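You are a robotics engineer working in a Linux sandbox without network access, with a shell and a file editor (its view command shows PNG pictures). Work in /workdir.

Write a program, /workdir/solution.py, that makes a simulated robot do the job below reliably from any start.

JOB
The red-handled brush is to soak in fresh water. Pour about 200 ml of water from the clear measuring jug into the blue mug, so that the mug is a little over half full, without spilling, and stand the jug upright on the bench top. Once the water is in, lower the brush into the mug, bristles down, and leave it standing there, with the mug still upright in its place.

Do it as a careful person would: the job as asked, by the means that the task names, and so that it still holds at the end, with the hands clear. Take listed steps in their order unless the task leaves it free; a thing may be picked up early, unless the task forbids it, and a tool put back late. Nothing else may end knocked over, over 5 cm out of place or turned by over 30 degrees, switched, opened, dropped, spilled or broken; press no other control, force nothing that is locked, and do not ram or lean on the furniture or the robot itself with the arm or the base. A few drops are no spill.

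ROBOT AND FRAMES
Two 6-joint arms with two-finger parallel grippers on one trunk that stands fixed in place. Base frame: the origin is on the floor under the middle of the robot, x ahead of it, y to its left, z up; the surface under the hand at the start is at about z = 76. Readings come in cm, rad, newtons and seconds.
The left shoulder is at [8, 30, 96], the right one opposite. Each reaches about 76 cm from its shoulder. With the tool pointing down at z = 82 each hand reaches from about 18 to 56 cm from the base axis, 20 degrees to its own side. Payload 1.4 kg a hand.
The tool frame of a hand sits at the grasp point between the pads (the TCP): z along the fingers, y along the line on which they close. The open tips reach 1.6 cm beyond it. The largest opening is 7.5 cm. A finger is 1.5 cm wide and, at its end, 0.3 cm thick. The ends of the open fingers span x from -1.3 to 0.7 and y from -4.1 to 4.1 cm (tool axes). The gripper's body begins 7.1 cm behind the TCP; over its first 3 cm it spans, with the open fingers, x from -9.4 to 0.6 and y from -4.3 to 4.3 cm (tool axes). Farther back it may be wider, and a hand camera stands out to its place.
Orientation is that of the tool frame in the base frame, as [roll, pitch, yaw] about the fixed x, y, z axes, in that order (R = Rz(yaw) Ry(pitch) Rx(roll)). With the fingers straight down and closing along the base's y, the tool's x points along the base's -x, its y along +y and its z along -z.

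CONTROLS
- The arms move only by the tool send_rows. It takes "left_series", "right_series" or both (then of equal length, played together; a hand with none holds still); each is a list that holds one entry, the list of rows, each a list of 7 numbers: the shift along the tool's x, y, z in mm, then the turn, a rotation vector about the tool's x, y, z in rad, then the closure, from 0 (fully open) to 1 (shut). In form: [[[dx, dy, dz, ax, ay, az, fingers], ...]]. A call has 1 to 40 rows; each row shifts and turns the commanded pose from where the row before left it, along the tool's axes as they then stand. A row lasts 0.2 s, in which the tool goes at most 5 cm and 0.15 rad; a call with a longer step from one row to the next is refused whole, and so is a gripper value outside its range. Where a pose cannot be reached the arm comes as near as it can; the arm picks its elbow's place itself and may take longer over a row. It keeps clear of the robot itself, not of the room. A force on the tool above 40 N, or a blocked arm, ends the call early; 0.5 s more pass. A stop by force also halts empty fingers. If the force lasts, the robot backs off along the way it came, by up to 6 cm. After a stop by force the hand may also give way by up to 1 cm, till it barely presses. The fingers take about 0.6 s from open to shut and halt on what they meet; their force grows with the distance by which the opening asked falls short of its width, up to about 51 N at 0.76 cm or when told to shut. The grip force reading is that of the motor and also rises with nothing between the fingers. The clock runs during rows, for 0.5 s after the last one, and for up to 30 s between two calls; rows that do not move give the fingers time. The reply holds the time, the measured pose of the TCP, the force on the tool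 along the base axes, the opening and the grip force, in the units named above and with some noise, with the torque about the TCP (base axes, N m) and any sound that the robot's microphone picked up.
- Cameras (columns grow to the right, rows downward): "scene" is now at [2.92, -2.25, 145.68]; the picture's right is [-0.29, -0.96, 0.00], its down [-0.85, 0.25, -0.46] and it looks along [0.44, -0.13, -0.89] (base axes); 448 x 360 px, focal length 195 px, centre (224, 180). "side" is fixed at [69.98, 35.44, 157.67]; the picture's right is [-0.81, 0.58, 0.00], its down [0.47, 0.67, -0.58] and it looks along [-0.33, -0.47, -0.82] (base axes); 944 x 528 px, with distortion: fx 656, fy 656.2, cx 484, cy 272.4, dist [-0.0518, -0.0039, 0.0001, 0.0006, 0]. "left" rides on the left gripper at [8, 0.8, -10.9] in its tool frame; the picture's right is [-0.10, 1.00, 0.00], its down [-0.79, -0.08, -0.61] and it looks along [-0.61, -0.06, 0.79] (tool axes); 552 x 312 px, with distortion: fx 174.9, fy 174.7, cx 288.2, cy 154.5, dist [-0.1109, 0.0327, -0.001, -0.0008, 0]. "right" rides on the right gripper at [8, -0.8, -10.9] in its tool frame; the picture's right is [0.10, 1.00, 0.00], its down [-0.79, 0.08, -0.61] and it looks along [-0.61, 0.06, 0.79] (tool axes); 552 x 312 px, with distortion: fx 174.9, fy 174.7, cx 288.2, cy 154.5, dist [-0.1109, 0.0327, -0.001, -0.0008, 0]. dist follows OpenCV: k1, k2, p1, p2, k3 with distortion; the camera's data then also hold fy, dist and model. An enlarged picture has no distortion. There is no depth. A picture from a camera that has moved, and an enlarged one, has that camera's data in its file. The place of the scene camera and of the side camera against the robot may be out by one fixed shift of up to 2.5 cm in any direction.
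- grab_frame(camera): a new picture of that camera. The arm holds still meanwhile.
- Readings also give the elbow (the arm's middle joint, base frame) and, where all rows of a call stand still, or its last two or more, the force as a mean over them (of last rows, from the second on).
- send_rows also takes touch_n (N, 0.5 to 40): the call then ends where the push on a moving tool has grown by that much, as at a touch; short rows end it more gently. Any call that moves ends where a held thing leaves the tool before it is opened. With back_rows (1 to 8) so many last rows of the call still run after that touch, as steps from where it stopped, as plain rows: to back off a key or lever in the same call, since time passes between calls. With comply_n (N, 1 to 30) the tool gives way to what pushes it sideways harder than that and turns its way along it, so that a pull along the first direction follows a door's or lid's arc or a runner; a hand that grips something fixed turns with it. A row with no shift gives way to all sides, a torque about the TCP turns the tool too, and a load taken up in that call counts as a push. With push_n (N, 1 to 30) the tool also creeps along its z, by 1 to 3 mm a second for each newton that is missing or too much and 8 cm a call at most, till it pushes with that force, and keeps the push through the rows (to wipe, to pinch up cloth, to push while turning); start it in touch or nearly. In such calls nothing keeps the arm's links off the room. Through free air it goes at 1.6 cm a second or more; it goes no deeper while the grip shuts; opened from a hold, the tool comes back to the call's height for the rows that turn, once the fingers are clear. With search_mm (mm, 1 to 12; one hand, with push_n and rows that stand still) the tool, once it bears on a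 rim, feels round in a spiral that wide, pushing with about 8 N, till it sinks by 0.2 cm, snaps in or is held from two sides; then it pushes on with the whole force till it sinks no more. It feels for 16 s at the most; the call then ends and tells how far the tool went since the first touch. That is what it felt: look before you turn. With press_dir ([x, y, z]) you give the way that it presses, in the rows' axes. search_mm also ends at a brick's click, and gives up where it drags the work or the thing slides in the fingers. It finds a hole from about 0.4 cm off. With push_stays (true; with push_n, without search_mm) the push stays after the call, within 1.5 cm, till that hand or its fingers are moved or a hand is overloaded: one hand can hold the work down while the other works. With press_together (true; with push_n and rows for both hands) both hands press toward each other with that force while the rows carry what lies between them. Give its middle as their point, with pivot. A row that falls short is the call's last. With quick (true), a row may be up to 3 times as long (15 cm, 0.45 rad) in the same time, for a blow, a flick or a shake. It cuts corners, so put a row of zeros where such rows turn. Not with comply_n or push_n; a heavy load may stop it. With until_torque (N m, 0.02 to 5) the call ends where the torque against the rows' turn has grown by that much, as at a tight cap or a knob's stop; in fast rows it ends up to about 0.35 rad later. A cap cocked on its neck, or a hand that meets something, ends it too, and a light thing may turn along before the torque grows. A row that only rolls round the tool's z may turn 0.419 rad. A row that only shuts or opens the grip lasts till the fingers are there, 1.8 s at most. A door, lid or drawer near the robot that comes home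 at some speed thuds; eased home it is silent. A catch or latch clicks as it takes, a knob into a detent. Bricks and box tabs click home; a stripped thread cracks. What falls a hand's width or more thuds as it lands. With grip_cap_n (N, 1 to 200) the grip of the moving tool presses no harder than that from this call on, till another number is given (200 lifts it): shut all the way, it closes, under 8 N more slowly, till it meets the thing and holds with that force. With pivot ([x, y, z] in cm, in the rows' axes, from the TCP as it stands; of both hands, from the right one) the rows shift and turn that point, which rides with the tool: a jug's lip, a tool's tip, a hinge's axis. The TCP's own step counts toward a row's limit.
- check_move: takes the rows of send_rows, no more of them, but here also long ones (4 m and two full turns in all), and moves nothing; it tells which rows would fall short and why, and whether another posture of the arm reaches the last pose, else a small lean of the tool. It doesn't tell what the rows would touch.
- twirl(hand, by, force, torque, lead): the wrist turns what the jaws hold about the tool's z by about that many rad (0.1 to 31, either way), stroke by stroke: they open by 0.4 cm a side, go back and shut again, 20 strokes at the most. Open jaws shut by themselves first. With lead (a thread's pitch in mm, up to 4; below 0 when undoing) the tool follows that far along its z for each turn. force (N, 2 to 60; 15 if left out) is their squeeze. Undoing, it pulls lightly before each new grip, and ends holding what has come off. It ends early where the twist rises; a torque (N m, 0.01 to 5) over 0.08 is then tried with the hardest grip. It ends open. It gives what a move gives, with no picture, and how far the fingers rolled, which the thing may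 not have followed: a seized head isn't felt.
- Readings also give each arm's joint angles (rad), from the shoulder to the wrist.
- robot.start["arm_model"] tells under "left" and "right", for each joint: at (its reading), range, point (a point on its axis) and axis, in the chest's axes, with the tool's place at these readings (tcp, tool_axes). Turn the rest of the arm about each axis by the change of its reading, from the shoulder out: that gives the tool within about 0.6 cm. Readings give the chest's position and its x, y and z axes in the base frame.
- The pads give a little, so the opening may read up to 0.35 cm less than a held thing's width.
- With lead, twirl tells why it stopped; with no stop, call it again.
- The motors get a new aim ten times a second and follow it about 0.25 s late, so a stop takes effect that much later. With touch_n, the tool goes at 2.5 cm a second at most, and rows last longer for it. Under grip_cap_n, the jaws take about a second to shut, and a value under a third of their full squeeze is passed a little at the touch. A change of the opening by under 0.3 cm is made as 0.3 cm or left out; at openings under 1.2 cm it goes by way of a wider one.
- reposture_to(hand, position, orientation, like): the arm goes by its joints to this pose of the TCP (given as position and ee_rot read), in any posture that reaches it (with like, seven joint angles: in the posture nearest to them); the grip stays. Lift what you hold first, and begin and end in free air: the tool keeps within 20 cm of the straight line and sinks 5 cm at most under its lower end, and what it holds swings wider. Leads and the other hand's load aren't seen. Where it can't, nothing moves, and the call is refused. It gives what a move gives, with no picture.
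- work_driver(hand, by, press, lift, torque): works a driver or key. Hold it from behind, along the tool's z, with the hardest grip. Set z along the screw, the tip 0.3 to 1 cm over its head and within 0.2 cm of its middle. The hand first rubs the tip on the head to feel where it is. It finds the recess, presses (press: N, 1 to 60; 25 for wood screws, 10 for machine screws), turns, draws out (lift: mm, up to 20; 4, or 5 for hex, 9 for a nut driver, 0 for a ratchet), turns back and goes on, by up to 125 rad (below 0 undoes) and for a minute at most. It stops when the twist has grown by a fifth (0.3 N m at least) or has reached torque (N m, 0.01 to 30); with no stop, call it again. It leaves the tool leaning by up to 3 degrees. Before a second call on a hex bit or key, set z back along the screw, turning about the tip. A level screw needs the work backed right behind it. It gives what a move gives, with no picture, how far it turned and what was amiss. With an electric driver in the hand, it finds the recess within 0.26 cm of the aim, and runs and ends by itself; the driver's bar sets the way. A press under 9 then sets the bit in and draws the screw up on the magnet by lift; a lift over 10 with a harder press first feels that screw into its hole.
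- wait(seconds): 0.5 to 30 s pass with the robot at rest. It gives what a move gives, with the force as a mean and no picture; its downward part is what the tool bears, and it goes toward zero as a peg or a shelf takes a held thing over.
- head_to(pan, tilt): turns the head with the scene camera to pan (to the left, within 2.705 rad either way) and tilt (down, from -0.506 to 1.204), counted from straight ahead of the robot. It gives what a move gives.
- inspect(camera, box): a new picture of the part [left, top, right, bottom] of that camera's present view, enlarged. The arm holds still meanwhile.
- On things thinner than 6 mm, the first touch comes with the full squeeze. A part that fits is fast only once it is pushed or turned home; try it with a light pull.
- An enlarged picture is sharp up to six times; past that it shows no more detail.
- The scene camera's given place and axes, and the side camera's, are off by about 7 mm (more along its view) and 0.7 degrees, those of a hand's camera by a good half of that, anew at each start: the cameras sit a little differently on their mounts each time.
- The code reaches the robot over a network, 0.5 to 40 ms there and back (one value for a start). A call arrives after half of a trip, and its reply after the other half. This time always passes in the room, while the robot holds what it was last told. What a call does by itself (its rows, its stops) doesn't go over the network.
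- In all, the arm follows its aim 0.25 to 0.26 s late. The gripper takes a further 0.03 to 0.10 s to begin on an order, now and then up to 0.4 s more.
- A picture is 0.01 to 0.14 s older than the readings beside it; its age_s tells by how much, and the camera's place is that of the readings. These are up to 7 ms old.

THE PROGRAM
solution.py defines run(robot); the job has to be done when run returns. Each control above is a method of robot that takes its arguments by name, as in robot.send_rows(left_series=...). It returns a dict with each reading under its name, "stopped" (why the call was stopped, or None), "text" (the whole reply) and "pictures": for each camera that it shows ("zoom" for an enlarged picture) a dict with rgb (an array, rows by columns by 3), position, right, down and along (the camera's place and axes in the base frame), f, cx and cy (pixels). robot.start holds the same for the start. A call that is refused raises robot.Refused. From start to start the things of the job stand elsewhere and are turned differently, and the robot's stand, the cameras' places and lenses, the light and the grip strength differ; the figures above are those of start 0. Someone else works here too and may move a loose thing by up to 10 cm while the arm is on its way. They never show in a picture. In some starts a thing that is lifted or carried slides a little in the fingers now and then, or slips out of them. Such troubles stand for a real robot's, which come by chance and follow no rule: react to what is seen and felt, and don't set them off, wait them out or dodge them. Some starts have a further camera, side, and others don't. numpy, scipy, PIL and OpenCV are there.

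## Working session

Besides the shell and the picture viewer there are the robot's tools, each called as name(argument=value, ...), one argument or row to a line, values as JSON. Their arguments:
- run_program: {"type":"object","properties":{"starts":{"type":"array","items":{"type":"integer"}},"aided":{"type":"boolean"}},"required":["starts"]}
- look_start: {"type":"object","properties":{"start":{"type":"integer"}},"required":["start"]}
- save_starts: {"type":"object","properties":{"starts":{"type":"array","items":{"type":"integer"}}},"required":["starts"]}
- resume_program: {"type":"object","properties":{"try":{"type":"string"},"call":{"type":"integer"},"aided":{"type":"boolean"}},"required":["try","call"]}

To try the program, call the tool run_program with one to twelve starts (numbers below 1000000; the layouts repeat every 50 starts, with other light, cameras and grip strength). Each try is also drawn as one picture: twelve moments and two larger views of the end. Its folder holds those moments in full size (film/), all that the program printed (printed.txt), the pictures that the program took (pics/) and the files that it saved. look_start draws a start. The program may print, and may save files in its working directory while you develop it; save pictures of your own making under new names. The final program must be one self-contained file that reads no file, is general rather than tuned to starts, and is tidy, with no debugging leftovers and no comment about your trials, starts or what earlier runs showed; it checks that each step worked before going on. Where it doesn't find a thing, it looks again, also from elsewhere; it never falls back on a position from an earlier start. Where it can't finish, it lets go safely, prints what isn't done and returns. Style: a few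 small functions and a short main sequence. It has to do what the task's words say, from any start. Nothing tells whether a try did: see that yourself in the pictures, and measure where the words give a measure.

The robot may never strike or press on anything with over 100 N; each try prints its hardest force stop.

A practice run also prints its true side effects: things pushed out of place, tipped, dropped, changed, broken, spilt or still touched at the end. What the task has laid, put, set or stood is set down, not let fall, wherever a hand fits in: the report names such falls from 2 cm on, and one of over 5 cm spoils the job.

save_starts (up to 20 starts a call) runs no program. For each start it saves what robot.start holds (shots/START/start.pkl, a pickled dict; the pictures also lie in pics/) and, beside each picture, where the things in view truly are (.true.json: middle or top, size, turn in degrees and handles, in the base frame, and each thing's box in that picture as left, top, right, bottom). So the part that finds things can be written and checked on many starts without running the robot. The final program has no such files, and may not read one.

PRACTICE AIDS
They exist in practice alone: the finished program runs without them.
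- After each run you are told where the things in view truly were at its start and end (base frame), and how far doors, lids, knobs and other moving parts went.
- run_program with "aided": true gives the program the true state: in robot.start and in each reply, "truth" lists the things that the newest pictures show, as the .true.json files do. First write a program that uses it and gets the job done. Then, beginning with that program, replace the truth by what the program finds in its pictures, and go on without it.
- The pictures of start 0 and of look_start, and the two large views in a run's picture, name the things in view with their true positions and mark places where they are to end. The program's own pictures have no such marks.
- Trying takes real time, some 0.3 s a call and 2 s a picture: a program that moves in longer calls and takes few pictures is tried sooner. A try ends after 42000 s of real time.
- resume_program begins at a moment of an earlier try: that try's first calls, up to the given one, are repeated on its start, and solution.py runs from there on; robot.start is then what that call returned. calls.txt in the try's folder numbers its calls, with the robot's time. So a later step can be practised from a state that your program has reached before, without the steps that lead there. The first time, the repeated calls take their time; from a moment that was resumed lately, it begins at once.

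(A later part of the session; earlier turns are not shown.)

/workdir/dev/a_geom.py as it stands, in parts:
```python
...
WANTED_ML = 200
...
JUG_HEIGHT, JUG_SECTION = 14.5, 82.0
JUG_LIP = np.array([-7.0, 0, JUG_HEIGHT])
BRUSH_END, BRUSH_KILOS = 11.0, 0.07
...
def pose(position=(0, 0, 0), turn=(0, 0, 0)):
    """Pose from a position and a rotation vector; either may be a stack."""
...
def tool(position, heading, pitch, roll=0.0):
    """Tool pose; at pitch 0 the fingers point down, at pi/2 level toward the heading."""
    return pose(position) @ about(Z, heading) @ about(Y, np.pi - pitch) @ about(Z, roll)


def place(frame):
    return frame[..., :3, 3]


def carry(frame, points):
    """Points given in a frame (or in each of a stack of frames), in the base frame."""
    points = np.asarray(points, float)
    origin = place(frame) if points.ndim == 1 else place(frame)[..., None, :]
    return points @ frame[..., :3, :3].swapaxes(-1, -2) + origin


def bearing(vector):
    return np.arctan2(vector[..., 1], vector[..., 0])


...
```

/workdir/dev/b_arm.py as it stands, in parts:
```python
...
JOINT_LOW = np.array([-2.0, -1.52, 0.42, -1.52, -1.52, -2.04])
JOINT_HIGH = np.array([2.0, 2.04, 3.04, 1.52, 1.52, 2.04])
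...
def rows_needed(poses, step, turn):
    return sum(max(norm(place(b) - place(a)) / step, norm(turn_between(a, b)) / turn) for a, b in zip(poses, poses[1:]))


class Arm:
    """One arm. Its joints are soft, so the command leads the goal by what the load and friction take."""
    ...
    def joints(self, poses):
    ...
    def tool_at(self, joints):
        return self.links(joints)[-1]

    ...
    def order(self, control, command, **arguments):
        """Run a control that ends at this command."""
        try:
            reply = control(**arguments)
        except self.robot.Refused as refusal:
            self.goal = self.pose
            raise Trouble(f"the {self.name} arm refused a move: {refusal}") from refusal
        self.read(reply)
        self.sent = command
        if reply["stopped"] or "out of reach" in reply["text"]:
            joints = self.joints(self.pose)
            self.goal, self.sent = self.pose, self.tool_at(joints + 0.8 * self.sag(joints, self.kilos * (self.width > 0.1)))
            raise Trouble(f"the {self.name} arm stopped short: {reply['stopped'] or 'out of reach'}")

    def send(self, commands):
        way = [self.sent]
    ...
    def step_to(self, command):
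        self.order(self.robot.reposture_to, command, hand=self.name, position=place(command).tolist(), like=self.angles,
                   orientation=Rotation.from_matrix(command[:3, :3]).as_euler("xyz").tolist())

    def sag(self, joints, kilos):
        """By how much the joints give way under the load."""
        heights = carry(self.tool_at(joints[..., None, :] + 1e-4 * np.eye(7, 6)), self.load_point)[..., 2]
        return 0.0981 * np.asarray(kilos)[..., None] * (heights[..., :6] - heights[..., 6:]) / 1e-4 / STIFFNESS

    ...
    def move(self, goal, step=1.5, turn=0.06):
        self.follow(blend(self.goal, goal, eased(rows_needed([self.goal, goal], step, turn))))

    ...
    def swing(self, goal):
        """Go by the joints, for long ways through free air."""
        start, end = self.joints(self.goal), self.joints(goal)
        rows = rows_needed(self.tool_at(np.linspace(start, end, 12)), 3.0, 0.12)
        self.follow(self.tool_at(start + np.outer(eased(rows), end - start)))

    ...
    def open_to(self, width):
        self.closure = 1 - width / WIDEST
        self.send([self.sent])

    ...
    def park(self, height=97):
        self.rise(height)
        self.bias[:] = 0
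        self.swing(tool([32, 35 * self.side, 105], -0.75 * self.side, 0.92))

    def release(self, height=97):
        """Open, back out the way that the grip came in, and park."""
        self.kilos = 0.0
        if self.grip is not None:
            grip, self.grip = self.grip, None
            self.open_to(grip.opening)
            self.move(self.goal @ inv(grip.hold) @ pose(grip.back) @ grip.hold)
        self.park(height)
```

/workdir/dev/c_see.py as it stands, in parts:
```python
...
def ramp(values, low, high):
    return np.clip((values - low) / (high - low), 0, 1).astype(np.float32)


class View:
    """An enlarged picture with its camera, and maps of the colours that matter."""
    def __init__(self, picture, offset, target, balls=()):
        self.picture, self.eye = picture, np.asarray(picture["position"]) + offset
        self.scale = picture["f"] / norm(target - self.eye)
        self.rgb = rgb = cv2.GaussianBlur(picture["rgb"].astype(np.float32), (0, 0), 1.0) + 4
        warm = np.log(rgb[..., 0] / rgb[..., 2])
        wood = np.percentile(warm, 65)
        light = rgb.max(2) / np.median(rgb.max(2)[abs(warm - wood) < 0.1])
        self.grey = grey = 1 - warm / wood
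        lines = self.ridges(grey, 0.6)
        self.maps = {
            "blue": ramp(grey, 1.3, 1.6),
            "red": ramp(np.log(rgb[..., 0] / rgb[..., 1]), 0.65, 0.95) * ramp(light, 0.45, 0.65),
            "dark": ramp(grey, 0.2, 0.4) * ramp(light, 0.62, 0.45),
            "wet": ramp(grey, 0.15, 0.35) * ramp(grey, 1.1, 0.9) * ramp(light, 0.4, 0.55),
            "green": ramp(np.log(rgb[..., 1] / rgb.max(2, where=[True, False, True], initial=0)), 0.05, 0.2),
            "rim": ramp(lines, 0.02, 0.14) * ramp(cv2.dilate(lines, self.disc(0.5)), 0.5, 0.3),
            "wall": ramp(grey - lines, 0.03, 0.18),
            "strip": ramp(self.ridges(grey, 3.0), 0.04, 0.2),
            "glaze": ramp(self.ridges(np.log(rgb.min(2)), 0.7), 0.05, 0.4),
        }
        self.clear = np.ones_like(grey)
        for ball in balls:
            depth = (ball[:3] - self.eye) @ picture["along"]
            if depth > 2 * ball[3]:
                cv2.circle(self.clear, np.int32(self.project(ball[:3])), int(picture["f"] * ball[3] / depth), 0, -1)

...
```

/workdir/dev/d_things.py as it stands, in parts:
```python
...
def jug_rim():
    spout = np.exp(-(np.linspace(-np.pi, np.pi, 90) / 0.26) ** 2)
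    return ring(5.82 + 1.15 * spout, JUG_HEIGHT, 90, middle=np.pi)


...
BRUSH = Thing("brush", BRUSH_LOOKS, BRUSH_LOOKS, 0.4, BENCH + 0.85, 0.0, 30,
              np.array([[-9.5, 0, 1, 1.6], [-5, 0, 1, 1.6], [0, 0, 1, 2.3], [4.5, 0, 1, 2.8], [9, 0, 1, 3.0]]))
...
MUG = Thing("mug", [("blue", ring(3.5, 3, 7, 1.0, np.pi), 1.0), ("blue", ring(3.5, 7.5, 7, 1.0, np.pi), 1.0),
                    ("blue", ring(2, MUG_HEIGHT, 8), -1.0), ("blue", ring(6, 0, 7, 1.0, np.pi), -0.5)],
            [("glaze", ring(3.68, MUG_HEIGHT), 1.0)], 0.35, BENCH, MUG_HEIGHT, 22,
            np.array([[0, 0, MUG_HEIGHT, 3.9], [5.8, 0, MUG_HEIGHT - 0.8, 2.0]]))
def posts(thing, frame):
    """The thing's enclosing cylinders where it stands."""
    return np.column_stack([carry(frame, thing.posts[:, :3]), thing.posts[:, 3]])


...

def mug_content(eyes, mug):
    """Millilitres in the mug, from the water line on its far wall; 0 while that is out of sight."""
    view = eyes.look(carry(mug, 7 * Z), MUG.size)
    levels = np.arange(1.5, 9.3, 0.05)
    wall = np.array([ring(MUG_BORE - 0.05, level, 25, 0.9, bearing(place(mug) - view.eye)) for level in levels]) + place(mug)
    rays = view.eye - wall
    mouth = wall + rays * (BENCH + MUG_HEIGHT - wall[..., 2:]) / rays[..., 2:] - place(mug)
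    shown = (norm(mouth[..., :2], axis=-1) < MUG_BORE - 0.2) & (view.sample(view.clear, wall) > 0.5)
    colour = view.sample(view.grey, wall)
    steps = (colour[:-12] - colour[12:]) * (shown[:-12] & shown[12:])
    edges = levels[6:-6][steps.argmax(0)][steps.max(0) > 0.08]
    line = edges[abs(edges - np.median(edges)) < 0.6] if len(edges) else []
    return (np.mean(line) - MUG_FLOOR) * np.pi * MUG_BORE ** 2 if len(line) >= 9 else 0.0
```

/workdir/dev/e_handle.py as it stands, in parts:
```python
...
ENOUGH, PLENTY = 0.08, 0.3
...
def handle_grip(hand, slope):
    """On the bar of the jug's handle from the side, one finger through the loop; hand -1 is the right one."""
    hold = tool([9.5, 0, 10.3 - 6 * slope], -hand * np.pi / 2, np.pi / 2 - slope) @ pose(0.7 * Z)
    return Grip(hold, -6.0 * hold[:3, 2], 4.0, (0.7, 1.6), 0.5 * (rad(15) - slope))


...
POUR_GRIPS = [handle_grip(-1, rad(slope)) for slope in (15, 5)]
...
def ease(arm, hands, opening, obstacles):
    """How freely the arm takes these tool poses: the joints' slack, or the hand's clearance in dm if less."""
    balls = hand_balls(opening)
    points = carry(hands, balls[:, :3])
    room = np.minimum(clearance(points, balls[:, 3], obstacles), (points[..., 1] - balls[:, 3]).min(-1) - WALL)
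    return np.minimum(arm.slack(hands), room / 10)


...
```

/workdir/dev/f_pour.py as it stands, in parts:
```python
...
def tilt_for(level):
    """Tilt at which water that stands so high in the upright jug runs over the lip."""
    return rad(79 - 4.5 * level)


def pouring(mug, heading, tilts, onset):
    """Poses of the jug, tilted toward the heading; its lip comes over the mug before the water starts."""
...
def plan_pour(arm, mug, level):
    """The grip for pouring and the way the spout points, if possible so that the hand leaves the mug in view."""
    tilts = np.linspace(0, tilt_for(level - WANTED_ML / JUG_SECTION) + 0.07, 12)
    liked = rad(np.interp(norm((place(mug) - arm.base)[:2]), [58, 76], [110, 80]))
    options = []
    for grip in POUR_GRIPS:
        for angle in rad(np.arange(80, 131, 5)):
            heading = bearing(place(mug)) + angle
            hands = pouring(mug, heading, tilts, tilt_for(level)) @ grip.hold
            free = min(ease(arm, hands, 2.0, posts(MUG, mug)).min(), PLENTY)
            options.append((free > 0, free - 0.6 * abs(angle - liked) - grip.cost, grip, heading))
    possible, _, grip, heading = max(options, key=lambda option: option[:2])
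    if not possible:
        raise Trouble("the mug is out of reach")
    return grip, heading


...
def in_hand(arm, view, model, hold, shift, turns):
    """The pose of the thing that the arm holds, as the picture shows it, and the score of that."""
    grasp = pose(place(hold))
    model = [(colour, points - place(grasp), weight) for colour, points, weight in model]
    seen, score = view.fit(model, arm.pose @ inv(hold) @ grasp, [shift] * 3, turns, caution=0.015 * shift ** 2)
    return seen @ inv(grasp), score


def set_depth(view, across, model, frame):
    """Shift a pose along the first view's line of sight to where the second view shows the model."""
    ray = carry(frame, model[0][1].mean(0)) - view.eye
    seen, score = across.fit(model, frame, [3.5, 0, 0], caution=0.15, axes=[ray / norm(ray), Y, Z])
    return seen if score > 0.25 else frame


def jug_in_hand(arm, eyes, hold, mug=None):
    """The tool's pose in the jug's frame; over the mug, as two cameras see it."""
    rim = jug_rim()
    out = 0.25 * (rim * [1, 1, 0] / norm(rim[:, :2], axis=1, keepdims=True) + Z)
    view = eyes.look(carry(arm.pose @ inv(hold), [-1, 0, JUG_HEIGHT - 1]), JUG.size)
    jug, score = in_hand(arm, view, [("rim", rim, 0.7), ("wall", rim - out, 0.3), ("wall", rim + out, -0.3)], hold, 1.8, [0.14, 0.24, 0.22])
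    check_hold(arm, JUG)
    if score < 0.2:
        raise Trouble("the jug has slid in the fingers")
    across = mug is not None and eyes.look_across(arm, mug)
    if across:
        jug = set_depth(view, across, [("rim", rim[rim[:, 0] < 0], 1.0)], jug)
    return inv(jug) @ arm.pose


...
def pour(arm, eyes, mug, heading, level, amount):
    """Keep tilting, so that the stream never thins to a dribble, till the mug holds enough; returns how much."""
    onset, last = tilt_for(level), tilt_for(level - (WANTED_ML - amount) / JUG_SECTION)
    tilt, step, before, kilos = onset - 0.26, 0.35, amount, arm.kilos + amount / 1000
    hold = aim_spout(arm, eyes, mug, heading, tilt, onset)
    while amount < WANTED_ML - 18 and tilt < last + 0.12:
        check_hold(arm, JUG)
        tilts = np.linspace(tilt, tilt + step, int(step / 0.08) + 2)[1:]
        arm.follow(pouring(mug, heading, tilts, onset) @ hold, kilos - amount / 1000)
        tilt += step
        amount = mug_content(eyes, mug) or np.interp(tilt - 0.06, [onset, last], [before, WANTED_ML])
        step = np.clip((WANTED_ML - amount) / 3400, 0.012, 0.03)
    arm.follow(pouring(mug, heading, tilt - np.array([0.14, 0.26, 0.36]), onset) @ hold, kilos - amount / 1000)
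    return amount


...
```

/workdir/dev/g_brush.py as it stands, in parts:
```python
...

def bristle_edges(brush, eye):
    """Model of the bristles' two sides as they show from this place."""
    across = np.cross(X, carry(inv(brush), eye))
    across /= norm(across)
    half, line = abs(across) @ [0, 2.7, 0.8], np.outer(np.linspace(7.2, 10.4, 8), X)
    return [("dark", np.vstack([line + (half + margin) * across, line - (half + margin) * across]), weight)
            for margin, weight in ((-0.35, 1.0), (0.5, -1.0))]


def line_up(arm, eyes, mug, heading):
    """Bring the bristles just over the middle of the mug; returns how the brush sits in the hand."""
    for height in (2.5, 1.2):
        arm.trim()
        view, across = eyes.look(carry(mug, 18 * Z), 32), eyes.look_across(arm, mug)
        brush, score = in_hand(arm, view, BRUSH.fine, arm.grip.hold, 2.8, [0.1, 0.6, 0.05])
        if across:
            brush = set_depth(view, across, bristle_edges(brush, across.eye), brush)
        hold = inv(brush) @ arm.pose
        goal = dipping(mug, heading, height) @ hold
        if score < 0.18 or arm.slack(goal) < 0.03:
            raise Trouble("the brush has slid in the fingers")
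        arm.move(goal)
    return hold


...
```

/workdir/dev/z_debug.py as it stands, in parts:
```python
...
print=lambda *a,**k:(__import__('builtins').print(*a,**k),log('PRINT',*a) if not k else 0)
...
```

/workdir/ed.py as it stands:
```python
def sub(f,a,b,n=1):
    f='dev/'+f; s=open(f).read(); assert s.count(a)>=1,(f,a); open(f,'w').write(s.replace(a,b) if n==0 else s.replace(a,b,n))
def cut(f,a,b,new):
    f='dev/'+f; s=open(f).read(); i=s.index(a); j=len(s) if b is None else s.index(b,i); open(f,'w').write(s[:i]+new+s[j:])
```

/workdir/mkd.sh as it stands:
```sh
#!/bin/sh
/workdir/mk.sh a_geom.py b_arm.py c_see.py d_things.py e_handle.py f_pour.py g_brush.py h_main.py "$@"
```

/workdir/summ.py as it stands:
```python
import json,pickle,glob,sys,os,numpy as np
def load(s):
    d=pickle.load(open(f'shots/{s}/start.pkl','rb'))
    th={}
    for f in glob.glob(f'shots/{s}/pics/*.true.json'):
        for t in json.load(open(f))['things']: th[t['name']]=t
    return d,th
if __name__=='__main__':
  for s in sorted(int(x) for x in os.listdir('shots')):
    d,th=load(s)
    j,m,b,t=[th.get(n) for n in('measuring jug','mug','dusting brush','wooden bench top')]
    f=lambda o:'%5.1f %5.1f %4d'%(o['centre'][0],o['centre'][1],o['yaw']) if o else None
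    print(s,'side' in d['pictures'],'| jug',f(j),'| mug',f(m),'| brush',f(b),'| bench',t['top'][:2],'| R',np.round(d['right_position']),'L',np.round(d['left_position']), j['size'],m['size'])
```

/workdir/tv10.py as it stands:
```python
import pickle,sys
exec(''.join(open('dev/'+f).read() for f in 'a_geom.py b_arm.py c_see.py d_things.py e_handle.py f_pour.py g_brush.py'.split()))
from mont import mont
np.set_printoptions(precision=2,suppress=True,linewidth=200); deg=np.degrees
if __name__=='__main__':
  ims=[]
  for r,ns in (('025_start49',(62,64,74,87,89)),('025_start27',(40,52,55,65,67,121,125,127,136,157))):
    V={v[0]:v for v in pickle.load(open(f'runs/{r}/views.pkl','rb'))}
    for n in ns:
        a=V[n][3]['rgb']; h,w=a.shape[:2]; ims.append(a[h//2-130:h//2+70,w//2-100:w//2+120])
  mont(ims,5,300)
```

View /workdir/pics/m1.png

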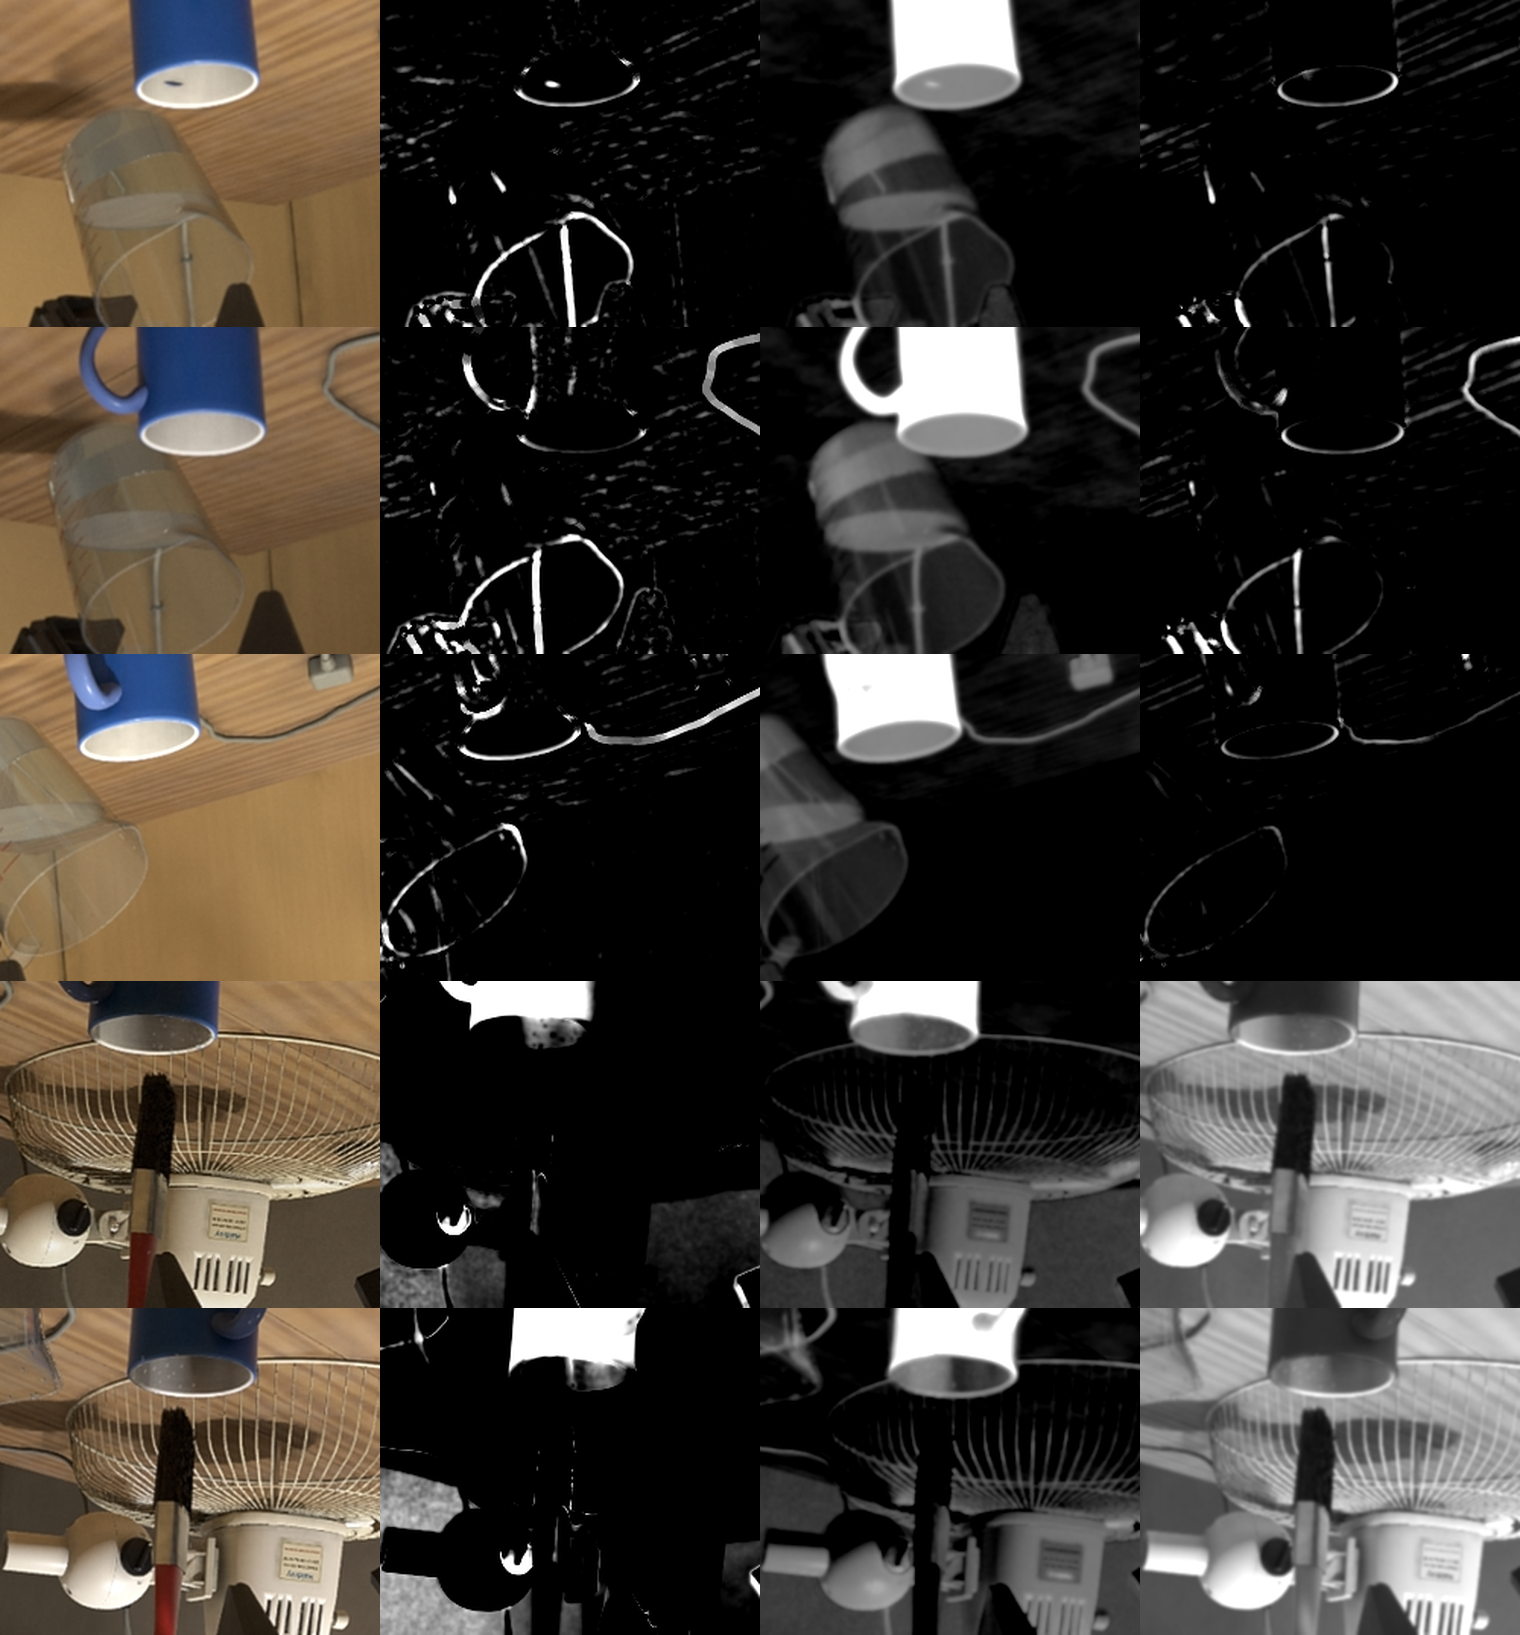

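```bash
cd /workdir; cp -r dev dev_bak3; cat > p1.py <<'E'
from ed import *
sub('c_see.py','"dark": ramp(grey, 0.2, 0.4) * ramp(light, 0.62, 0.45),','"dark": np.maximum(ramp(grey, 0.2, 0.4) * ramp(light, 0.62, 0.45), ramp(light, 0.28, 0.16)),')
cut('f_pour.py','def set_depth','def jug_in_hand','''def set_depth(view, across, model, frame):
    """Shift a pose along the first view's line of sight to where the second view shows the model."""
    rays = carry(frame, model[0][1].mean(0)) - [view.eye, across.eye]
    axes = np.array([rays[0], np.cross(*rays), rays[1]])
    seen, score = across.fit(model, frame, [3.5, 0.8, 0], caution=0.08, axes=axes / norm(axes, axis=1, keepdims=True))
    return seen if score > 0.25 else frame


''')
cut('g_brush.py','def bristle_edges','def line_up','''def bristle_edges(brush, eye):
    """Model of the bristles' outline as it shows from this place."""
    across = np.cross(X, carry(inv(brush), eye))
    across /= norm(across)
    half, line = abs(across) @ [0, 2.7, 0.8], np.outer(np.linspace(7.2, 10.2, 8), X)
    end = BRUSH_END * X + np.outer(np.linspace(-0.4, 0.4, 5), half * across)
    return [("dark", np.vstack([line + (half + margin) * across, line - (half + margin) * across, end + 1.5 * margin * X]), weight)
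            for margin, weight in ((-0.35, 1.0), (0.45, -1.0))]


''')
E
python p1.py; cat > t5.py <<'E'
from tv10 import *
S={}
_f=View.fit
def fit(*a,**k):
    r=_f(*a,**k); S['s']=r[1]; return r
View.fit=fit
for r in sys.argv[1:]:
    for d in pickle.load(open(f'runs/{r}/data.pkl','rb')):
        if 'across' not in d: continue
        p=d['across']; v=View(p,d['eye']-p['position'],carry(d['M'],12*Z),d['balls']); h=View(d['hview'],d['head']-d['hview']['position'],carry(d['M'],14*Z),d['balls'])
        br=abs(d['hold'][2,3])<3; f=d['frame']; rim=jug_rim(); pt=[11,0,0] if br else JUG_LIP; s0=0
        if br:
            class A: pose=d['pose']
            f,s0=in_hand(A,h,BRUSH.fine,d['hold'],2.8,[.1,.6,.05])
        g=set_depth(h,v,bristle_edges(f,v.eye) if br else [("rim", rim[rim[:, 0] < 0], 1.0)],f)
        print(r,br,'%.2f %.2f'%(s0,S['s']),carry(d['T'],pt)-carry(f,pt),carry(d['T'],pt)-carry(g,pt))
E
python t5.py 029_start48 029_start0 029_start7; grep -h "check mug" runs/029_start{48,0,7}/log.txt | cut -c1-110 | awk 'NR%4==1'
```

```text
029_start48 False 0.00 0.78 [ 1.57 -0.16 -1.75] [-0.57 -0.09  0.26]
029_start48 False 0.00 0.80 [ 1.63 -0.08 -1.87] [-0.41 -0.    0.17]
029_start48 False 0.00 0.79 [ 1.84 -0.06 -1.88] [-0.16  0.    0.1 ]
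029_start48 True 0.55 0.96 [ 1.    0.07 -1.12] [ 0.06  0.05 -0.34]
029_start48 True 0.52 0.99 [ 0.81  0.11 -0.75] [-0.01  0.12 -0.21]
029_start0 False 0.00 0.70 [ 1.91  0.11 -1.75] [0.63 0.41 0.16]
029_start0 True 0.66 1.00 [ 1.04 -0.02 -1.38] [-0.35 -0.03 -0.12]
029_start0 True 0.66 0.95 [ 1.28 -0.15 -1.51] [-0.46 -0.18  0.11]
029_start7 False 0.00 0.40 [ 0.77  0.1  -1.06] [-0.92 -0.04  0.07]
 16   29 check mug s0.88 (59.9 4.3 76.0 -75) true-est pt [-0.2 -0.1 -0. ] rot [ 0. -0.  0.] tilt 0
228  260 check mug s0.85 (59.9 4.3 76.0 -75) true-est pt [-0.2 -0.1 -0. ] rot [ 0. -0.  0.] tilt 0
 40   68 check mug s0.79 (60.0 2.2 76.0 -180) true-est pt [-0.1 -0.1 -0. ] rot [ 0. -0. 21.] tilt 0
188  236 check mug s0.86 (60.0 2.2 76.0 -180) true-est pt [-0.1  0.1 -0. ] rot [ 0. -0. 22.] tilt 0
129  150 check mug s0.74 (72.7 8.7 76.0 -175) true-est pt [-0.7 -0.1 -0. ] rot [ -0.  -0. -11.] tilt 0
157  162 check mug s0.74 (72.7 8.7 76.0 -175) true-est pt [-0.7 -0.1 -0. ] rot [ -0.  -0. -11.] tilt 0
185  174 check mug s0.75 (72.7 8.7 76.0 -175) true-est pt [-0.7 -0.1 -0. ] rot [ -0.  -0. -11.] tilt 0
```

```bash
cd /workdir; ls runs/029_start48; sed -n '82,96p' runs/029_start48/calls.txt | cut -c1-220; awk '$1>=83 && $1<=98' runs/029_start48/log.txt | cut -c1-200; grep "pour plan" runs/029_start{48,7,0}/log.txt | head -8; cat tp1.py
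```

```text
calls.txt
data.pkl
film
film.png
log.txt
pics
printed.txt
solution.py
views.pkl
82 87.8 s reposture_to
83 87.8 s inspect
84 89.5 s send_rows
85 93.9 s send_rows
86 98.4 s send_rows
87 99.3 s send_rows
88 101.7 s send_rows
89 103.6 s send_rows
90 105.4 s send_rows
91 107.3 s send_rows
92 114.1 s send_rows
93 115.2 s send_rows
94 115.2 s inspect
95 115.4 s inspect
96 115.6 s inspect
 83   88 mug 313 ml t 87.8 tilt 55.9 lip [-0.8 -0.   4.3] lead 6.6
 90  105 TEXT right hand out of reach, approached as far as the arm can: row 1 (row 1: the arm can't take that pose from this posture; short by 0.0 cm and 0.052 rad)
 90  105 PRINT Step failed: the right arm stopped short: out of reach.
 95  115 check mug s0.89 (59.9 4.3 76.0 -75) true-est pt [-0.2 -0.1 -0. ] rot [ 0. -0.  0.] tilt 0
 97  115 check jug s0.62 (53.8 -19.7 76.0 -123) true-est pt [ 0.2  0.2 -0.1] rot [-0. -0. -1.] tilt 0
 97  115 level 6.25
 98  115 mug 68 ml t 115.2 
 98  115 pour plan side1/15 100
runs/029_start48/log.txt: 19   29 pour plan side1/15 100
runs/029_start48/log.txt: 98  115 pour plan side1/15 100
runs/029_start48/log.txt:162  188 pour plan side1/15 100
runs/029_start7/log.txt: 19   29 pour plan side1/5 85
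runs/029_start7/log.txt: 43   65 pour plan side1/5 85
runs/029_start0/log.txt: 19   29 pour plan side1/15 100
runs/029_start0/log.txt: 43   68 pour plan side1/15 100
import sys,time
exec(''.join(open('dev/'+f).read() for f in 'a_geom.py b_arm.py c_see.py d_things.py e_handle.py f_pour.py g_brush.py'.split()))
from summ import load
np.set_printoptions(precision=2,suppress=True,linewidth=200); deg=np.degrees
def tp(t,off,z=76):
    y=rad(t['yaw']); return pose([t['centre'][0]-off*cos(y),t['centre'][1]-off*sin(y),z],Z*y)
class Rb: pass
TAPE=None
def free_spots(view,thing,frames): return clearance(carry(frames,thing.posts[:,:3]*[1,1,0]),thing.posts[:,3],TAPE)>1.5
def desc(g):
    h=g.hold
    return 'rim%d/%d'%(deg(bearing(place(h))),deg(np.arccos(-h[2,2]))) if h[2,3]>11 else 'side%d'%np.sign(h[1,2]) if h[2,3]>5 else 'x%.0f a%.0f'%(h[0,3],-deg(np.arcsin(h[0,2])))
f=lambda P:'(%.0f,%.0f,%.0f)'%(P[0,3],P[1,3],deg(bearing(P[:3,0])))
def plan(s,J,M,B,arms):
    out='%d'%s; t0=time.time()
    try:
        arm=arms[0]; pg,hd=plan_pour(arm,M,7.2); out+=' g%.0f %.0f'%(deg(-np.arcsin(pg.hold[2,2])),deg(hd-bearing(place(M))))
        for i in range(4):
            if ready_to_pour(arm,pg,J,M,hd): break
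            a,g,sh,tn=plan_shift([arm],JUG,J,JUG_GRIPS,posts(MUG,M),None,pour_merit(arm,pg,M,hd)); e=grip_ease(a,J,g,posts(MUG,M))
            J=pose(-LIFT*Z)@slide(J,sh,tn,np.ones(1))[0]; out+=' %s %s e%.2f %s'%(a.name[0],desc(g),e,f(J))
        else: out+=' FAIL'
        J=pose(-LIFT*Z)@pouring(M,hd,0.,1.); ob=np.vstack([posts(MUG,M),posts(JUG,J)]); op=dip_options(arms,M,ob); out+=' |'
        for i in range(4):
            m=dip_merits(op,B,ob)
            if m.max()>1.5: o=op[m.argmax()]; out+=' %s %s h%.0f m%.1f'%(o[0].name[0],desc(o[1]),deg(o[3]),m.max()); break
            a,g,sh,tn=plan_shift(arms,BRUSH,B,BRUSH_GRIPS,ob,None,lambda b:dip_merits(op,b,ob).max(0)); e=grip_ease(a,B,g,ob)
            B=pose(-LIFT*Z)@slide(B,sh,tn,np.ones(1))[0]; out+=' [%s %s e%.2f %s]'%(a.name[0],desc(g),e,f(B))
        else: out+=' FAIL'
    except Trouble as t: out+=' TROUBLE %s'%t
    return out+' t%.1f'%(time.time()-t0)
if __name__=='__main__':
  for s in range(50):
    d,T=load(s); rb=Rb(); rb.start=d; arms=[Arm(rb,'right'),Arm(rb,'left')]
    J,M,B=tp(T['measuring jug'],1.55),tp(T['mug'],1.9),tp(T['dusting brush'],0,76.85); t=T['wooden bench top']['top']; TAPE=np.array([[t[0]-14,t[1]-70,78,3.]])
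    print(plan(s,J,M,B,arms))
```

```bash
cd /workdir; grep -E "check jug|held" runs/029_start48/log.txt | cut -c1-170; cat > t6.py <<'E'
from tv10 import *
from summ import load
d,T=load(48)
class Rb: start=d
a=Arm(Rb,'right')
J=pose([53.8,-19.7,76],Z*rad(-123))
for z in (0,2.5,5): print(a.joints(pose(z*Z)@J@POUR_GRIPS[0].hold))
print([ (j['range']) for j in d['arm_model']['right']['joints']] if 'joints' in d['arm_model']['right'] else d['arm_model']['right'])
E
python t6.py
```

```text
 18   29 check jug s0.69 (52.4 -17.6 76.0 -140) true-est pt [ 0.2  0.2 -0.1] rot [-0. -0. -0.] tilt 0
 28   48 held jug side1/15 w0.99 err [0.6 0.4 0.7] true-est pt [ 0.8  0.3 -1.9] rot [-1. -6.  6.] tilt 2
 30   51 held jug side1/15 w0.96 err [-0.1 -0.  -0.1] true-est pt [ 0.9  0.1 -2.5] rot [-4. -7.  6.] tilt 8
 97  115 check jug s0.62 (53.8 -19.7 76.0 -123) true-est pt [ 0.2  0.2 -0.1] rot [-0. -0. -1.] tilt 0
107  132 held jug side1/15 w0.99 err [0.7 0.2 0.9] true-est pt [ 0.7  0.6 -1.9] rot [-3. -6.  6.] tilt 3
111  136 held jug side1/15 w0.96 err [-0.1 -0.1 -0. ] true-est pt [ 0.7  0.3 -2.4] rot [-3. -7.  6.] tilt 7
161  188 check jug s0.60 (55.7 -21.4 76.0 -109) true-est pt [-0.2  0.5 -0.1] rot [ 0. -0.  2.] tilt 0
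171  204 held jug side1/15 w0.96 err [0.6 0.3 0.9] true-est pt [ 0.4  0.6 -1.7] rot [-3. -5.  7.] tilt 3
175  208 held jug side1/15 w0.96 err [ 0.1 -0.   0.1] true-est pt [ 0.5  0.4 -2.1] rot [-4. -5.  6.] tilt 6
225  260 check jug s0.60 (57.3 -22.1 76.0 -102) true-est pt [ 0.   0.3 -0.1] rot [-0. -0. -1.] tilt 0
230  260 check jug s0.60 (57.3 -22.1 76.0 -103) true-est pt [ 0.   0.4 -0.1] rot [-0. -0. -0.] tilt 0
241  279 held brush x-4 a42 +1 w2.52 err [-0.1  0.   0.2] true-est pt [-1.1 -0.8 -0.2] rot [ 0. -0.  3.] tilt 2
243  282 held brush x-4 a42 +1 w2.52 err [-0.  0. -0.] true-est pt [-1.2 -0.9 -0.3] rot [-0. -0.  3.] tilt 2
255  305 check jug s0.58 (57.3 -22.1 76.0 -105) true-est pt [-0.2  0.4 -0.1] rot [ 0. -0.  2.] tilt 0
266  321 held brush x-6 a-10 +1 w3.02 err [ 0.2 -0.   0.1] true-est pt [-0.2 -1.3 -0.2] rot [-0. -0.  0.] tilt 0
268  325 held brush x-6 a-10 +1 w3.02 err [0.  0.  0.1] true-est pt [ 0.  -1.4 -0.3] rot [-0.  0.  1.] tilt 0
[ 0.32  0.52  2.44 -0.98 -0.85  0.31]
[ 0.32  0.41  2.43 -0.87 -0.85  0.31]
[ 0.32  0.32  2.42 -0.76 -0.85  0.31]
{'at': [0.00541, 0.46775, 0.0, 1.62752, 1.03917, 1.57656, -0.00471], 'range': [[-2.58309, 3.01942], [-1.53589, 2.05949], [0.0, 0.0], [0.03491, 3.05433], [-1.53589, 1.53589], [0.03491, 3.10669], [-2.05949, 2.05949]], 'point': [[6.0, -30.0, -4.09], [8.0, -29.99, 0.0], [8.0, -29.99, 0.0], [19.9, -29.92, 23.56], [44.11, -29.79, 16.49], [48.12, -29.77, 9.11], [44.19, -29.81, 5.56]], 'axis': [[0.0, 0.0, 1.0], [-0.0055, 1.0, 0.0], [0.0, 0.0, 0.0], [-0.0055, 1.0, 0.0], [-0.0055, 1.0, 0.0], [-1.0, -0.0055, -0.007], [0.007, -0.0058, -1.0]], 'slides': [False, False, False, False, False, False, False], 'tcp': [39.88, -29.93, -7.57], 'tool_axes': [[-0.9999, -0.0102, -0.007], [-0.0102, 0.9999, -0.0058], [0.007, -0.0058, -1.0]]}
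```

```bash
cd /workdir; cat > p2.py <<'E'
from ed import *
sub('b_arm.py','''        if reply["stopped"] or "out of reach" in reply["text"]:
            joints = self.joints(self.pose)
            self.goal, self.sent = self.pose, self.tool_at(joints + 0.8 * self.sag(joints, self.kilos * (self.width > 0.1)))
''','''        joints = self.joints(self.pose)
        reached = self.tool_at(joints + 0.8 * self.sag(joints, self.kilos * (self.width > 0.1)))
        if reply["stopped"] or ("out of reach" in reply["text"] and rows_needed([reached, command], 3.0, 0.15) > 1):
            self.goal, self.sent = self.pose, reached
''')
sub('b_arm.py','''        self.swing(tool([32, 35 * self.side, 105], -0.75 * self.side, 0.92))
''','''        self.swing(tool([32, 35 * self.side, 105], -0.75 * self.side, 0.92))
        self.step_to(self.goal)
''')
sub('b_arm.py','''            grip, self.grip = self.grip, None
            self.open_to(grip.opening)
            self.move(self.goal @ inv(grip.hold) @ pose(grip.back) @ grip.hold)
''','''            self.open_to(self.grip.opening)
            self.move(self.goal @ inv(self.grip.hold) @ pose(self.grip.back) @ self.grip.hold)
            self.grip = None
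''')
sub('d_things.py','levels = np.arange(1.5, 9.3, 0.05)','levels = np.arange(1.5, 7.7, 0.05)')
sub('d_things.py','\n\n\n\ndef mug_content','\n\n\ndef mug_content')
E
python p2.py; cat > t7.py <<'E'
from tv10 import *
from summ import load
d,T=load(7)
class Rb: start=d
arm=Arm(Rb,'right')
for m in ([72.7,8.7],[75,10],[79,6]):
  mug=pose(m+[76],Z*rad(-175)); level=7.2
  tilts = np.linspace(0, tilt_for(level - WANTED_ML / JUG_SECTION) + 0.07, 12)
  print(m,np.arange(40,111,10))
  for slope in (15,5,-5):
    grip=handle_grip(-1,rad(slope)); out=[]; ob=[]
    for angle in rad(np.arange(40, 111, 10)):
        hands = pouring(mug, bearing(place(mug)) + angle, tilts, tilt_for(level)) @ grip.hold
        j=arm.joints(hands); s=np.minimum(j-JOINT_LOW,JOINT_HIGH-j); out.append('%.2f(j%d t%d)'%(s.min(),s.min(0).argmin(),s.min(1).argmin()))
    print(slope,*out)
E
python t7.py
```

```text
[72.7, 8.7] [ 40  50  60  70  80  90 100 110]
15 -0.76(j3 t11) -0.18(j2 t6) -0.18(j2 t7) -0.18(j2 t9) -0.18(j2 t9) -0.18(j2 t9) -0.18(j2 t0) -0.18(j2 t0)
5 -0.18(j2 t6) -0.18(j2 t8) -0.18(j2 t10) -0.18(j2 t11) -0.01(j2 t11) 0.06(j2 t11) -0.18(j2 t11) -0.18(j2 t0)
-5 -0.27(j3 t0) -0.18(j2 t10) -0.18(j2 t11) 0.26(j2 t11) 0.37(j2 t11) 0.36(j2 t11) 0.23(j2 t0) -0.18(j2 t0)
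[75, 10] [ 40  50  60  70  80  90 100 110]
15 -0.66(j3 t11) -0.18(j2 t5) -0.18(j2 t6) -0.18(j2 t6) -0.18(j2 t6) -0.18(j2 t4) -0.18(j2 t0) -0.18(j2 t0)
5 -0.18(j2 t5) -0.18(j2 t6) -0.18(j2 t8) -0.18(j2 t8) -0.18(j2 t9) -0.18(j2 t7) -0.18(j2 t0) -0.18(j2 t0)
-5 -0.18(j2 t6) -0.18(j2 t7) -0.18(j2 t9) -0.18(j2 t10) -0.18(j2 t11) -0.18(j2 t10) -0.18(j2 t0) -0.18(j2 t0)
[79, 6] [ 40  50  60  70  80  90 100 110]
15 -0.58(j3 t11) -0.18(j2 t5) -0.18(j2 t5) -0.18(j2 t6) -0.18(j2 t5) -0.18(j2 t0) -0.18(j2 t0) -0.18(j2 t0)
5 -0.18(j2 t5) -0.18(j2 t6) -0.18(j2 t6) -0.18(j2 t7) -0.18(j2 t7) -0.18(j2 t4) -0.18(j2 t0) -0.18(j2 t0)
-5 -0.18(j2 t6) -0.18(j2 t7) -0.18(j2 t7) -0.18(j2 t8) -0.18(j2 t8) -0.18(j2 t6) -0.18(j2 t0) -0.18(j2 t0)
```

```bash
cd /workdir; cat > p3.py <<'E'
from ed import *
sub('f_pour.py','''    liked = rad(np.interp(norm((place(mug) - arm.base)[:2]), [58, 76], [110, 80]))
''','''    outward = (place(mug) - arm.base) * [1, 1, 0]
    liked = rad(np.interp(norm(outward), [58, 76], [110, 80]))
    aim = pose(-OVERREACH * outward / norm(outward)) @ mug
''')
sub('f_pour.py','''            hands = pouring(mug, heading, tilts, tilt_for(level)) @ grip.hold
            free = min(ease(arm, hands, 2.0, posts(MUG, mug)).min(), PLENTY)
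            options.append((free > 0, free - 0.6 * abs(angle - liked) - grip.cost, grip, heading))
''','''            free, barely = (ease(arm, pouring(at, heading, tilts, tilt_for(level)) @ grip.hold, 2.0, posts(MUG, at)).min() for at in (mug, aim))
            options.append((barely > 0, min(free + barely, 2 * PLENTY) / 2 - 0.6 * abs(angle - liked) - grip.cost, grip, heading))
''')
sub('f_pour.py','aim = pose(-OVERREACH * outward / norm(outward)) @ mug','nearer = pose(-2.0 * outward / norm(outward)) @ mug')
sub('f_pour.py','for at in (mug, aim))','for at in (mug, nearer))')
sub('f_pour.py','''        amount = mug_content(eyes, mug) or np.interp(tilt - 0.06, [onset, last], [before, WANTED_ML])
''','''        seen, expected = mug_content(eyes, mug), np.interp(tilt - 0.06, [onset, last], [before, WANTED_ML])
        amount = seen if 0 < seen < expected + 100 else expected
''')
E
python p3.py; cat > t7.py <<'E'
from tv10 import *
from summ import load
d,T=load(7)
class Rb: start=d
arm=Arm(Rb,'right')
for m in ([45,-8],[50,5],[60,0],[66,5],[69,8],[71,8],[72.7,8.7],[74,9],[75,10]):
  mug=pose(m+[76],Z*rad(-175))
  try: g,h=plan_pour(arm,mug,7.2); print(m,'%.0f %.0f'%(deg(-np.arcsin(g.hold[2,2])),deg(h-bearing(place(mug)))))
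  except Trouble as t: print(m,t)
E
python t7.py; python tp1.py | cut -c1-150; ./mkd.sh z_debug.py
```

```text
[45, -8] 15 110
[50, 5] 15 110
[60, 0] 15 105
[66, 5] 15 90
[69, 8] 15 85
[71, 8] 5 80
[72.7, 8.7] 5 80
[74, 9] 5 80
[75, 10] the mug is out of reach
0 g15 100 r rim-78/25 e0.52 (60,-18,-73) | [l x3 a30 e0.40 (48,18,-108)] l x-6 a0 h-32 m2.9 t1.4
1 g15 110 r rim-118/50 e0.35 (60,-18,-77) | [l x-6 a15 e0.46 (44,18,-132)] l x-6 a0 h-23 m2.9 t1.3
2 g15 95 r rim-69/38 e0.44 (60,-18,-82) | [l x-4 a30 e0.29 (48,18,-108)] l x-6 a0 h-30 m2.9 t1.2
3 g15 105 r rim61/50 e0.64 (52,-18,-32) | [l x-6 a42 e0.54 (48,18,-104)] l x-6 a-10 h-33 m2.9 t1.3
4 g15 110 r rim-88/50 e0.49 (52,-6,-85) | l x-6 a-10 h-25 m2.9 t0.1
5 g15 110 | [l x-6 a30 e0.49 (48,22,-96)] l x-6 a-10 h-30 m2.9 t1.3
6 g15 100 r rim-63/25 e0.46 (60,-18,-79) | l x-4 a0 h-33 m2.5 t0.1
7 g5 80 r rim-86/25 e0.70 (56,-2,-106) | [l x-6 a-15 e0.35 (48,6,-99)] l x-6 a-10 h-28 m2.9 t0.6
8 g15 100 r rim58/50 e0.45 (56,-14,-74) | [l x-4 a15 e0.23 (48,22,-108)] l x-6 a0 h-29 m2.9 t1.3
9 g15 105 r rim108/25 e0.30 (44,-22,-66) | [l x-6 a15 e0.32 (48,14,-96)] l x-6 a-10 h-44 m2.9 t1.2
10 g15 100 r rim-78/25 e0.51 (60,-22,-85) | [l x-6 a-0 e0.30 (48,6,39)] l x-6 a-10 h-40 m2.9 t1.0
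11 g15 100 r rim-95/38 e0.53 (56,-22,-89) | [l x-6 a-15 e0.67 (48,6,-102)] l x-6 a-10 h-40 m2.9 t1.0
12 g15 100 r rim-50/38 e0.36 (52,-14,-117) | [l x-6 a30 e0.60 (48,18,-96)] l x-6 a-10 h-32 m2.9 t1.3
13 g15 110 r rim-93/25 e0.66 (44,-22,-66) | [l x-6 a15 e0.32 (44,14,-132)] l x-6 a0 h-2 m2.9 t1.4
14 g15 105 r rim-56/25 e0.40 (52,-14,-99) | [l x-4 a15 e0.35 (48,22,-96)] l x-6 a-10 h-27 m2.9 t1.4
15 g15 105 r rim-110/38 e0.54 (60,-14,-74) | [l x-4 a15 e0.35 (44,22,-144)] l x-6 a0 h-16 m2.9 t1.4
16 g15 100 | l x-8 a-20 h-39 m2.3 t0.0
17 g15 95 | [l x-6 a-30 e0.42 (52,10,45)] l x-6 a-10 h-39 m2.9 t1.1
18 g15 85 r rim-91/50 e0.41 (60,-18,-53) | l x-4 a0 h-27 m2.8 t0.1
19 g15 100 | [l x-6 a30 e0.43 (48,10,-108)] l x-6 a0 h-41 m2.9 t1.0
20 g15 100 r rim-63/25 e0.55 (60,-14,-71) | [l x-4 a15 e0.41 (48,18,-101)] l x-6 a-10 h-30 m2.9 t1.4
21 g15 110 | l x-6 a-10 h-37 m2.9 t0.0
22 g15 95 r rim118/50 e0.28 (52,-18,-128) | [l x3 a30 e0.42 (48,18,-108)] l x-6 a0 h-30 m2.9 t1.3
23 g15 110 r rim-110/38 e0.41 (56,-22,-73) | [l x-6 a30 e0.34 (48,18,-108)] l x-6 a0 h-39 m2.9 t1.4
24 g15 110 r rim-93/25 e0.68 (52,-26,-84) | [l x-6 a15 e0.37 (44,10,-116)] l x-6 a-10 h-43 m2.9 t1.4
25 g15 110 r rim-84/38 e0.31 (56,-18,-70) | [l x-4 a15 e0.35 (48,22,-96)] l x-6 a-10 h-34 m2.9 t1.4
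26 g15 90 | l x-6 a0 h-33 m2.8 t0.0
27 g15 110 | l x-6 a-10 h-38 m2.9 t0.0
28 g15 105 r rim-69/38 e0.34 (60,-18,-76) | [l x-6 a30 e0.56 (48,18,-96)] l x-6 a-10 h-35 m2.9 t1.4
29 g15 90 | [l x-4 a30 e0.33 (48,18,-108)] l x-6 a0 h-34 m2.9 t0.9
30 g15 105 r rim46/50 e0.38 (44,-14,-20) | l x-6 a-10 h-31 m2.9 t0.1
31 g15 105 r rim69/38 e0.47 (48,-18,-31) | l x-6 a-10 h-24 m2.9 t0.1
32 g15 95 | l x-4 a0 h-36 m2.7 t0.0
33 g15 110 r rim-106/50 e0.29 (56,-18,-39) | l x-4 a0 h-15 m2.8 t0.1
34 g15 100 r rim106/50 e0.29 (52,-22,-79) | [l x-6 a30 e0.60 (48,18,-96)] l x-6 a-10 h-38 m2.9 t1.3
35 g15 110 r rim-76/50 e0.68 (56,-18,-67) | l x-6 a-10 h-34 m2.9 t0.1
36 g15 110 r rim-93/25 e0.71 (56,-22,-70) | l x-6 a0 h-40 m2.9 t0.1
37 g15 110 r rim-108/25 e0.42 (56,-18,-58) | l x-6 a-10 h-32 m2.9 t0.1
38 g15 85 | [r x-6 a42 e0.50 (48,2,-103)] l x-6 a-10 h-33 m2.9 t0.8
39 g15 90 r rim-103/50 e0.65 (60,-14,-88) | l x-8 a-30 h-24 m2.3 t0.1
40 g15 105 r rim-116/25 e0.41 (60,-14,-73) | [l x-6 a-15 e0.31 (48,18,50)] l x-6 a-10 h-26 m2.9 t1.4
41 g15 110 r rim-56/25 e0.34 (52,-14,-96) | [l x-6 a30 e0.35 (44,18,-108)] l x-6 a-10 h-32 m2.9 t1.4
42 g5 80 r rim-73/50 e0.57 (60,-14,-123) | l x-8 a-20 h-17 m2.5 t0.1
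43 g15 90 r rim91/50 e0.65 (48,-26,-80) | [r x-6 a42 e0.39 (44,2,-108)] l x-6 a0 h-19 m2.9 t0.8
44 g15 100 r rim-84/38 e0.52 (60,-26,-77) | [l x-6 a30 e0.60 (48,18,-108)] l x-6 a0 h-38 m2.9 t1.0
45 g15 110 r rim-58/50 e0.38 (60,-22,-137) | [l x-6 a30 e0.33 (48,10,-108)] l x-6 a0 h-40 m2.9 t1.4
46 g15 110 r rim-93/25 e0.30 (56,-18,-65) | l x-6 a0 h-35 m2.9 t0.1
47 g15 105 | l x-6 a0 h-33 m2.9 t0.0
48 g15 100 | [l x-6 a42 e0.27 (48,18,-105)] l x-6 a-10 h-31 m2.9 t1.3
49 g15 105 | l x-6 a-10 h-37 m2.9 t0.0
```

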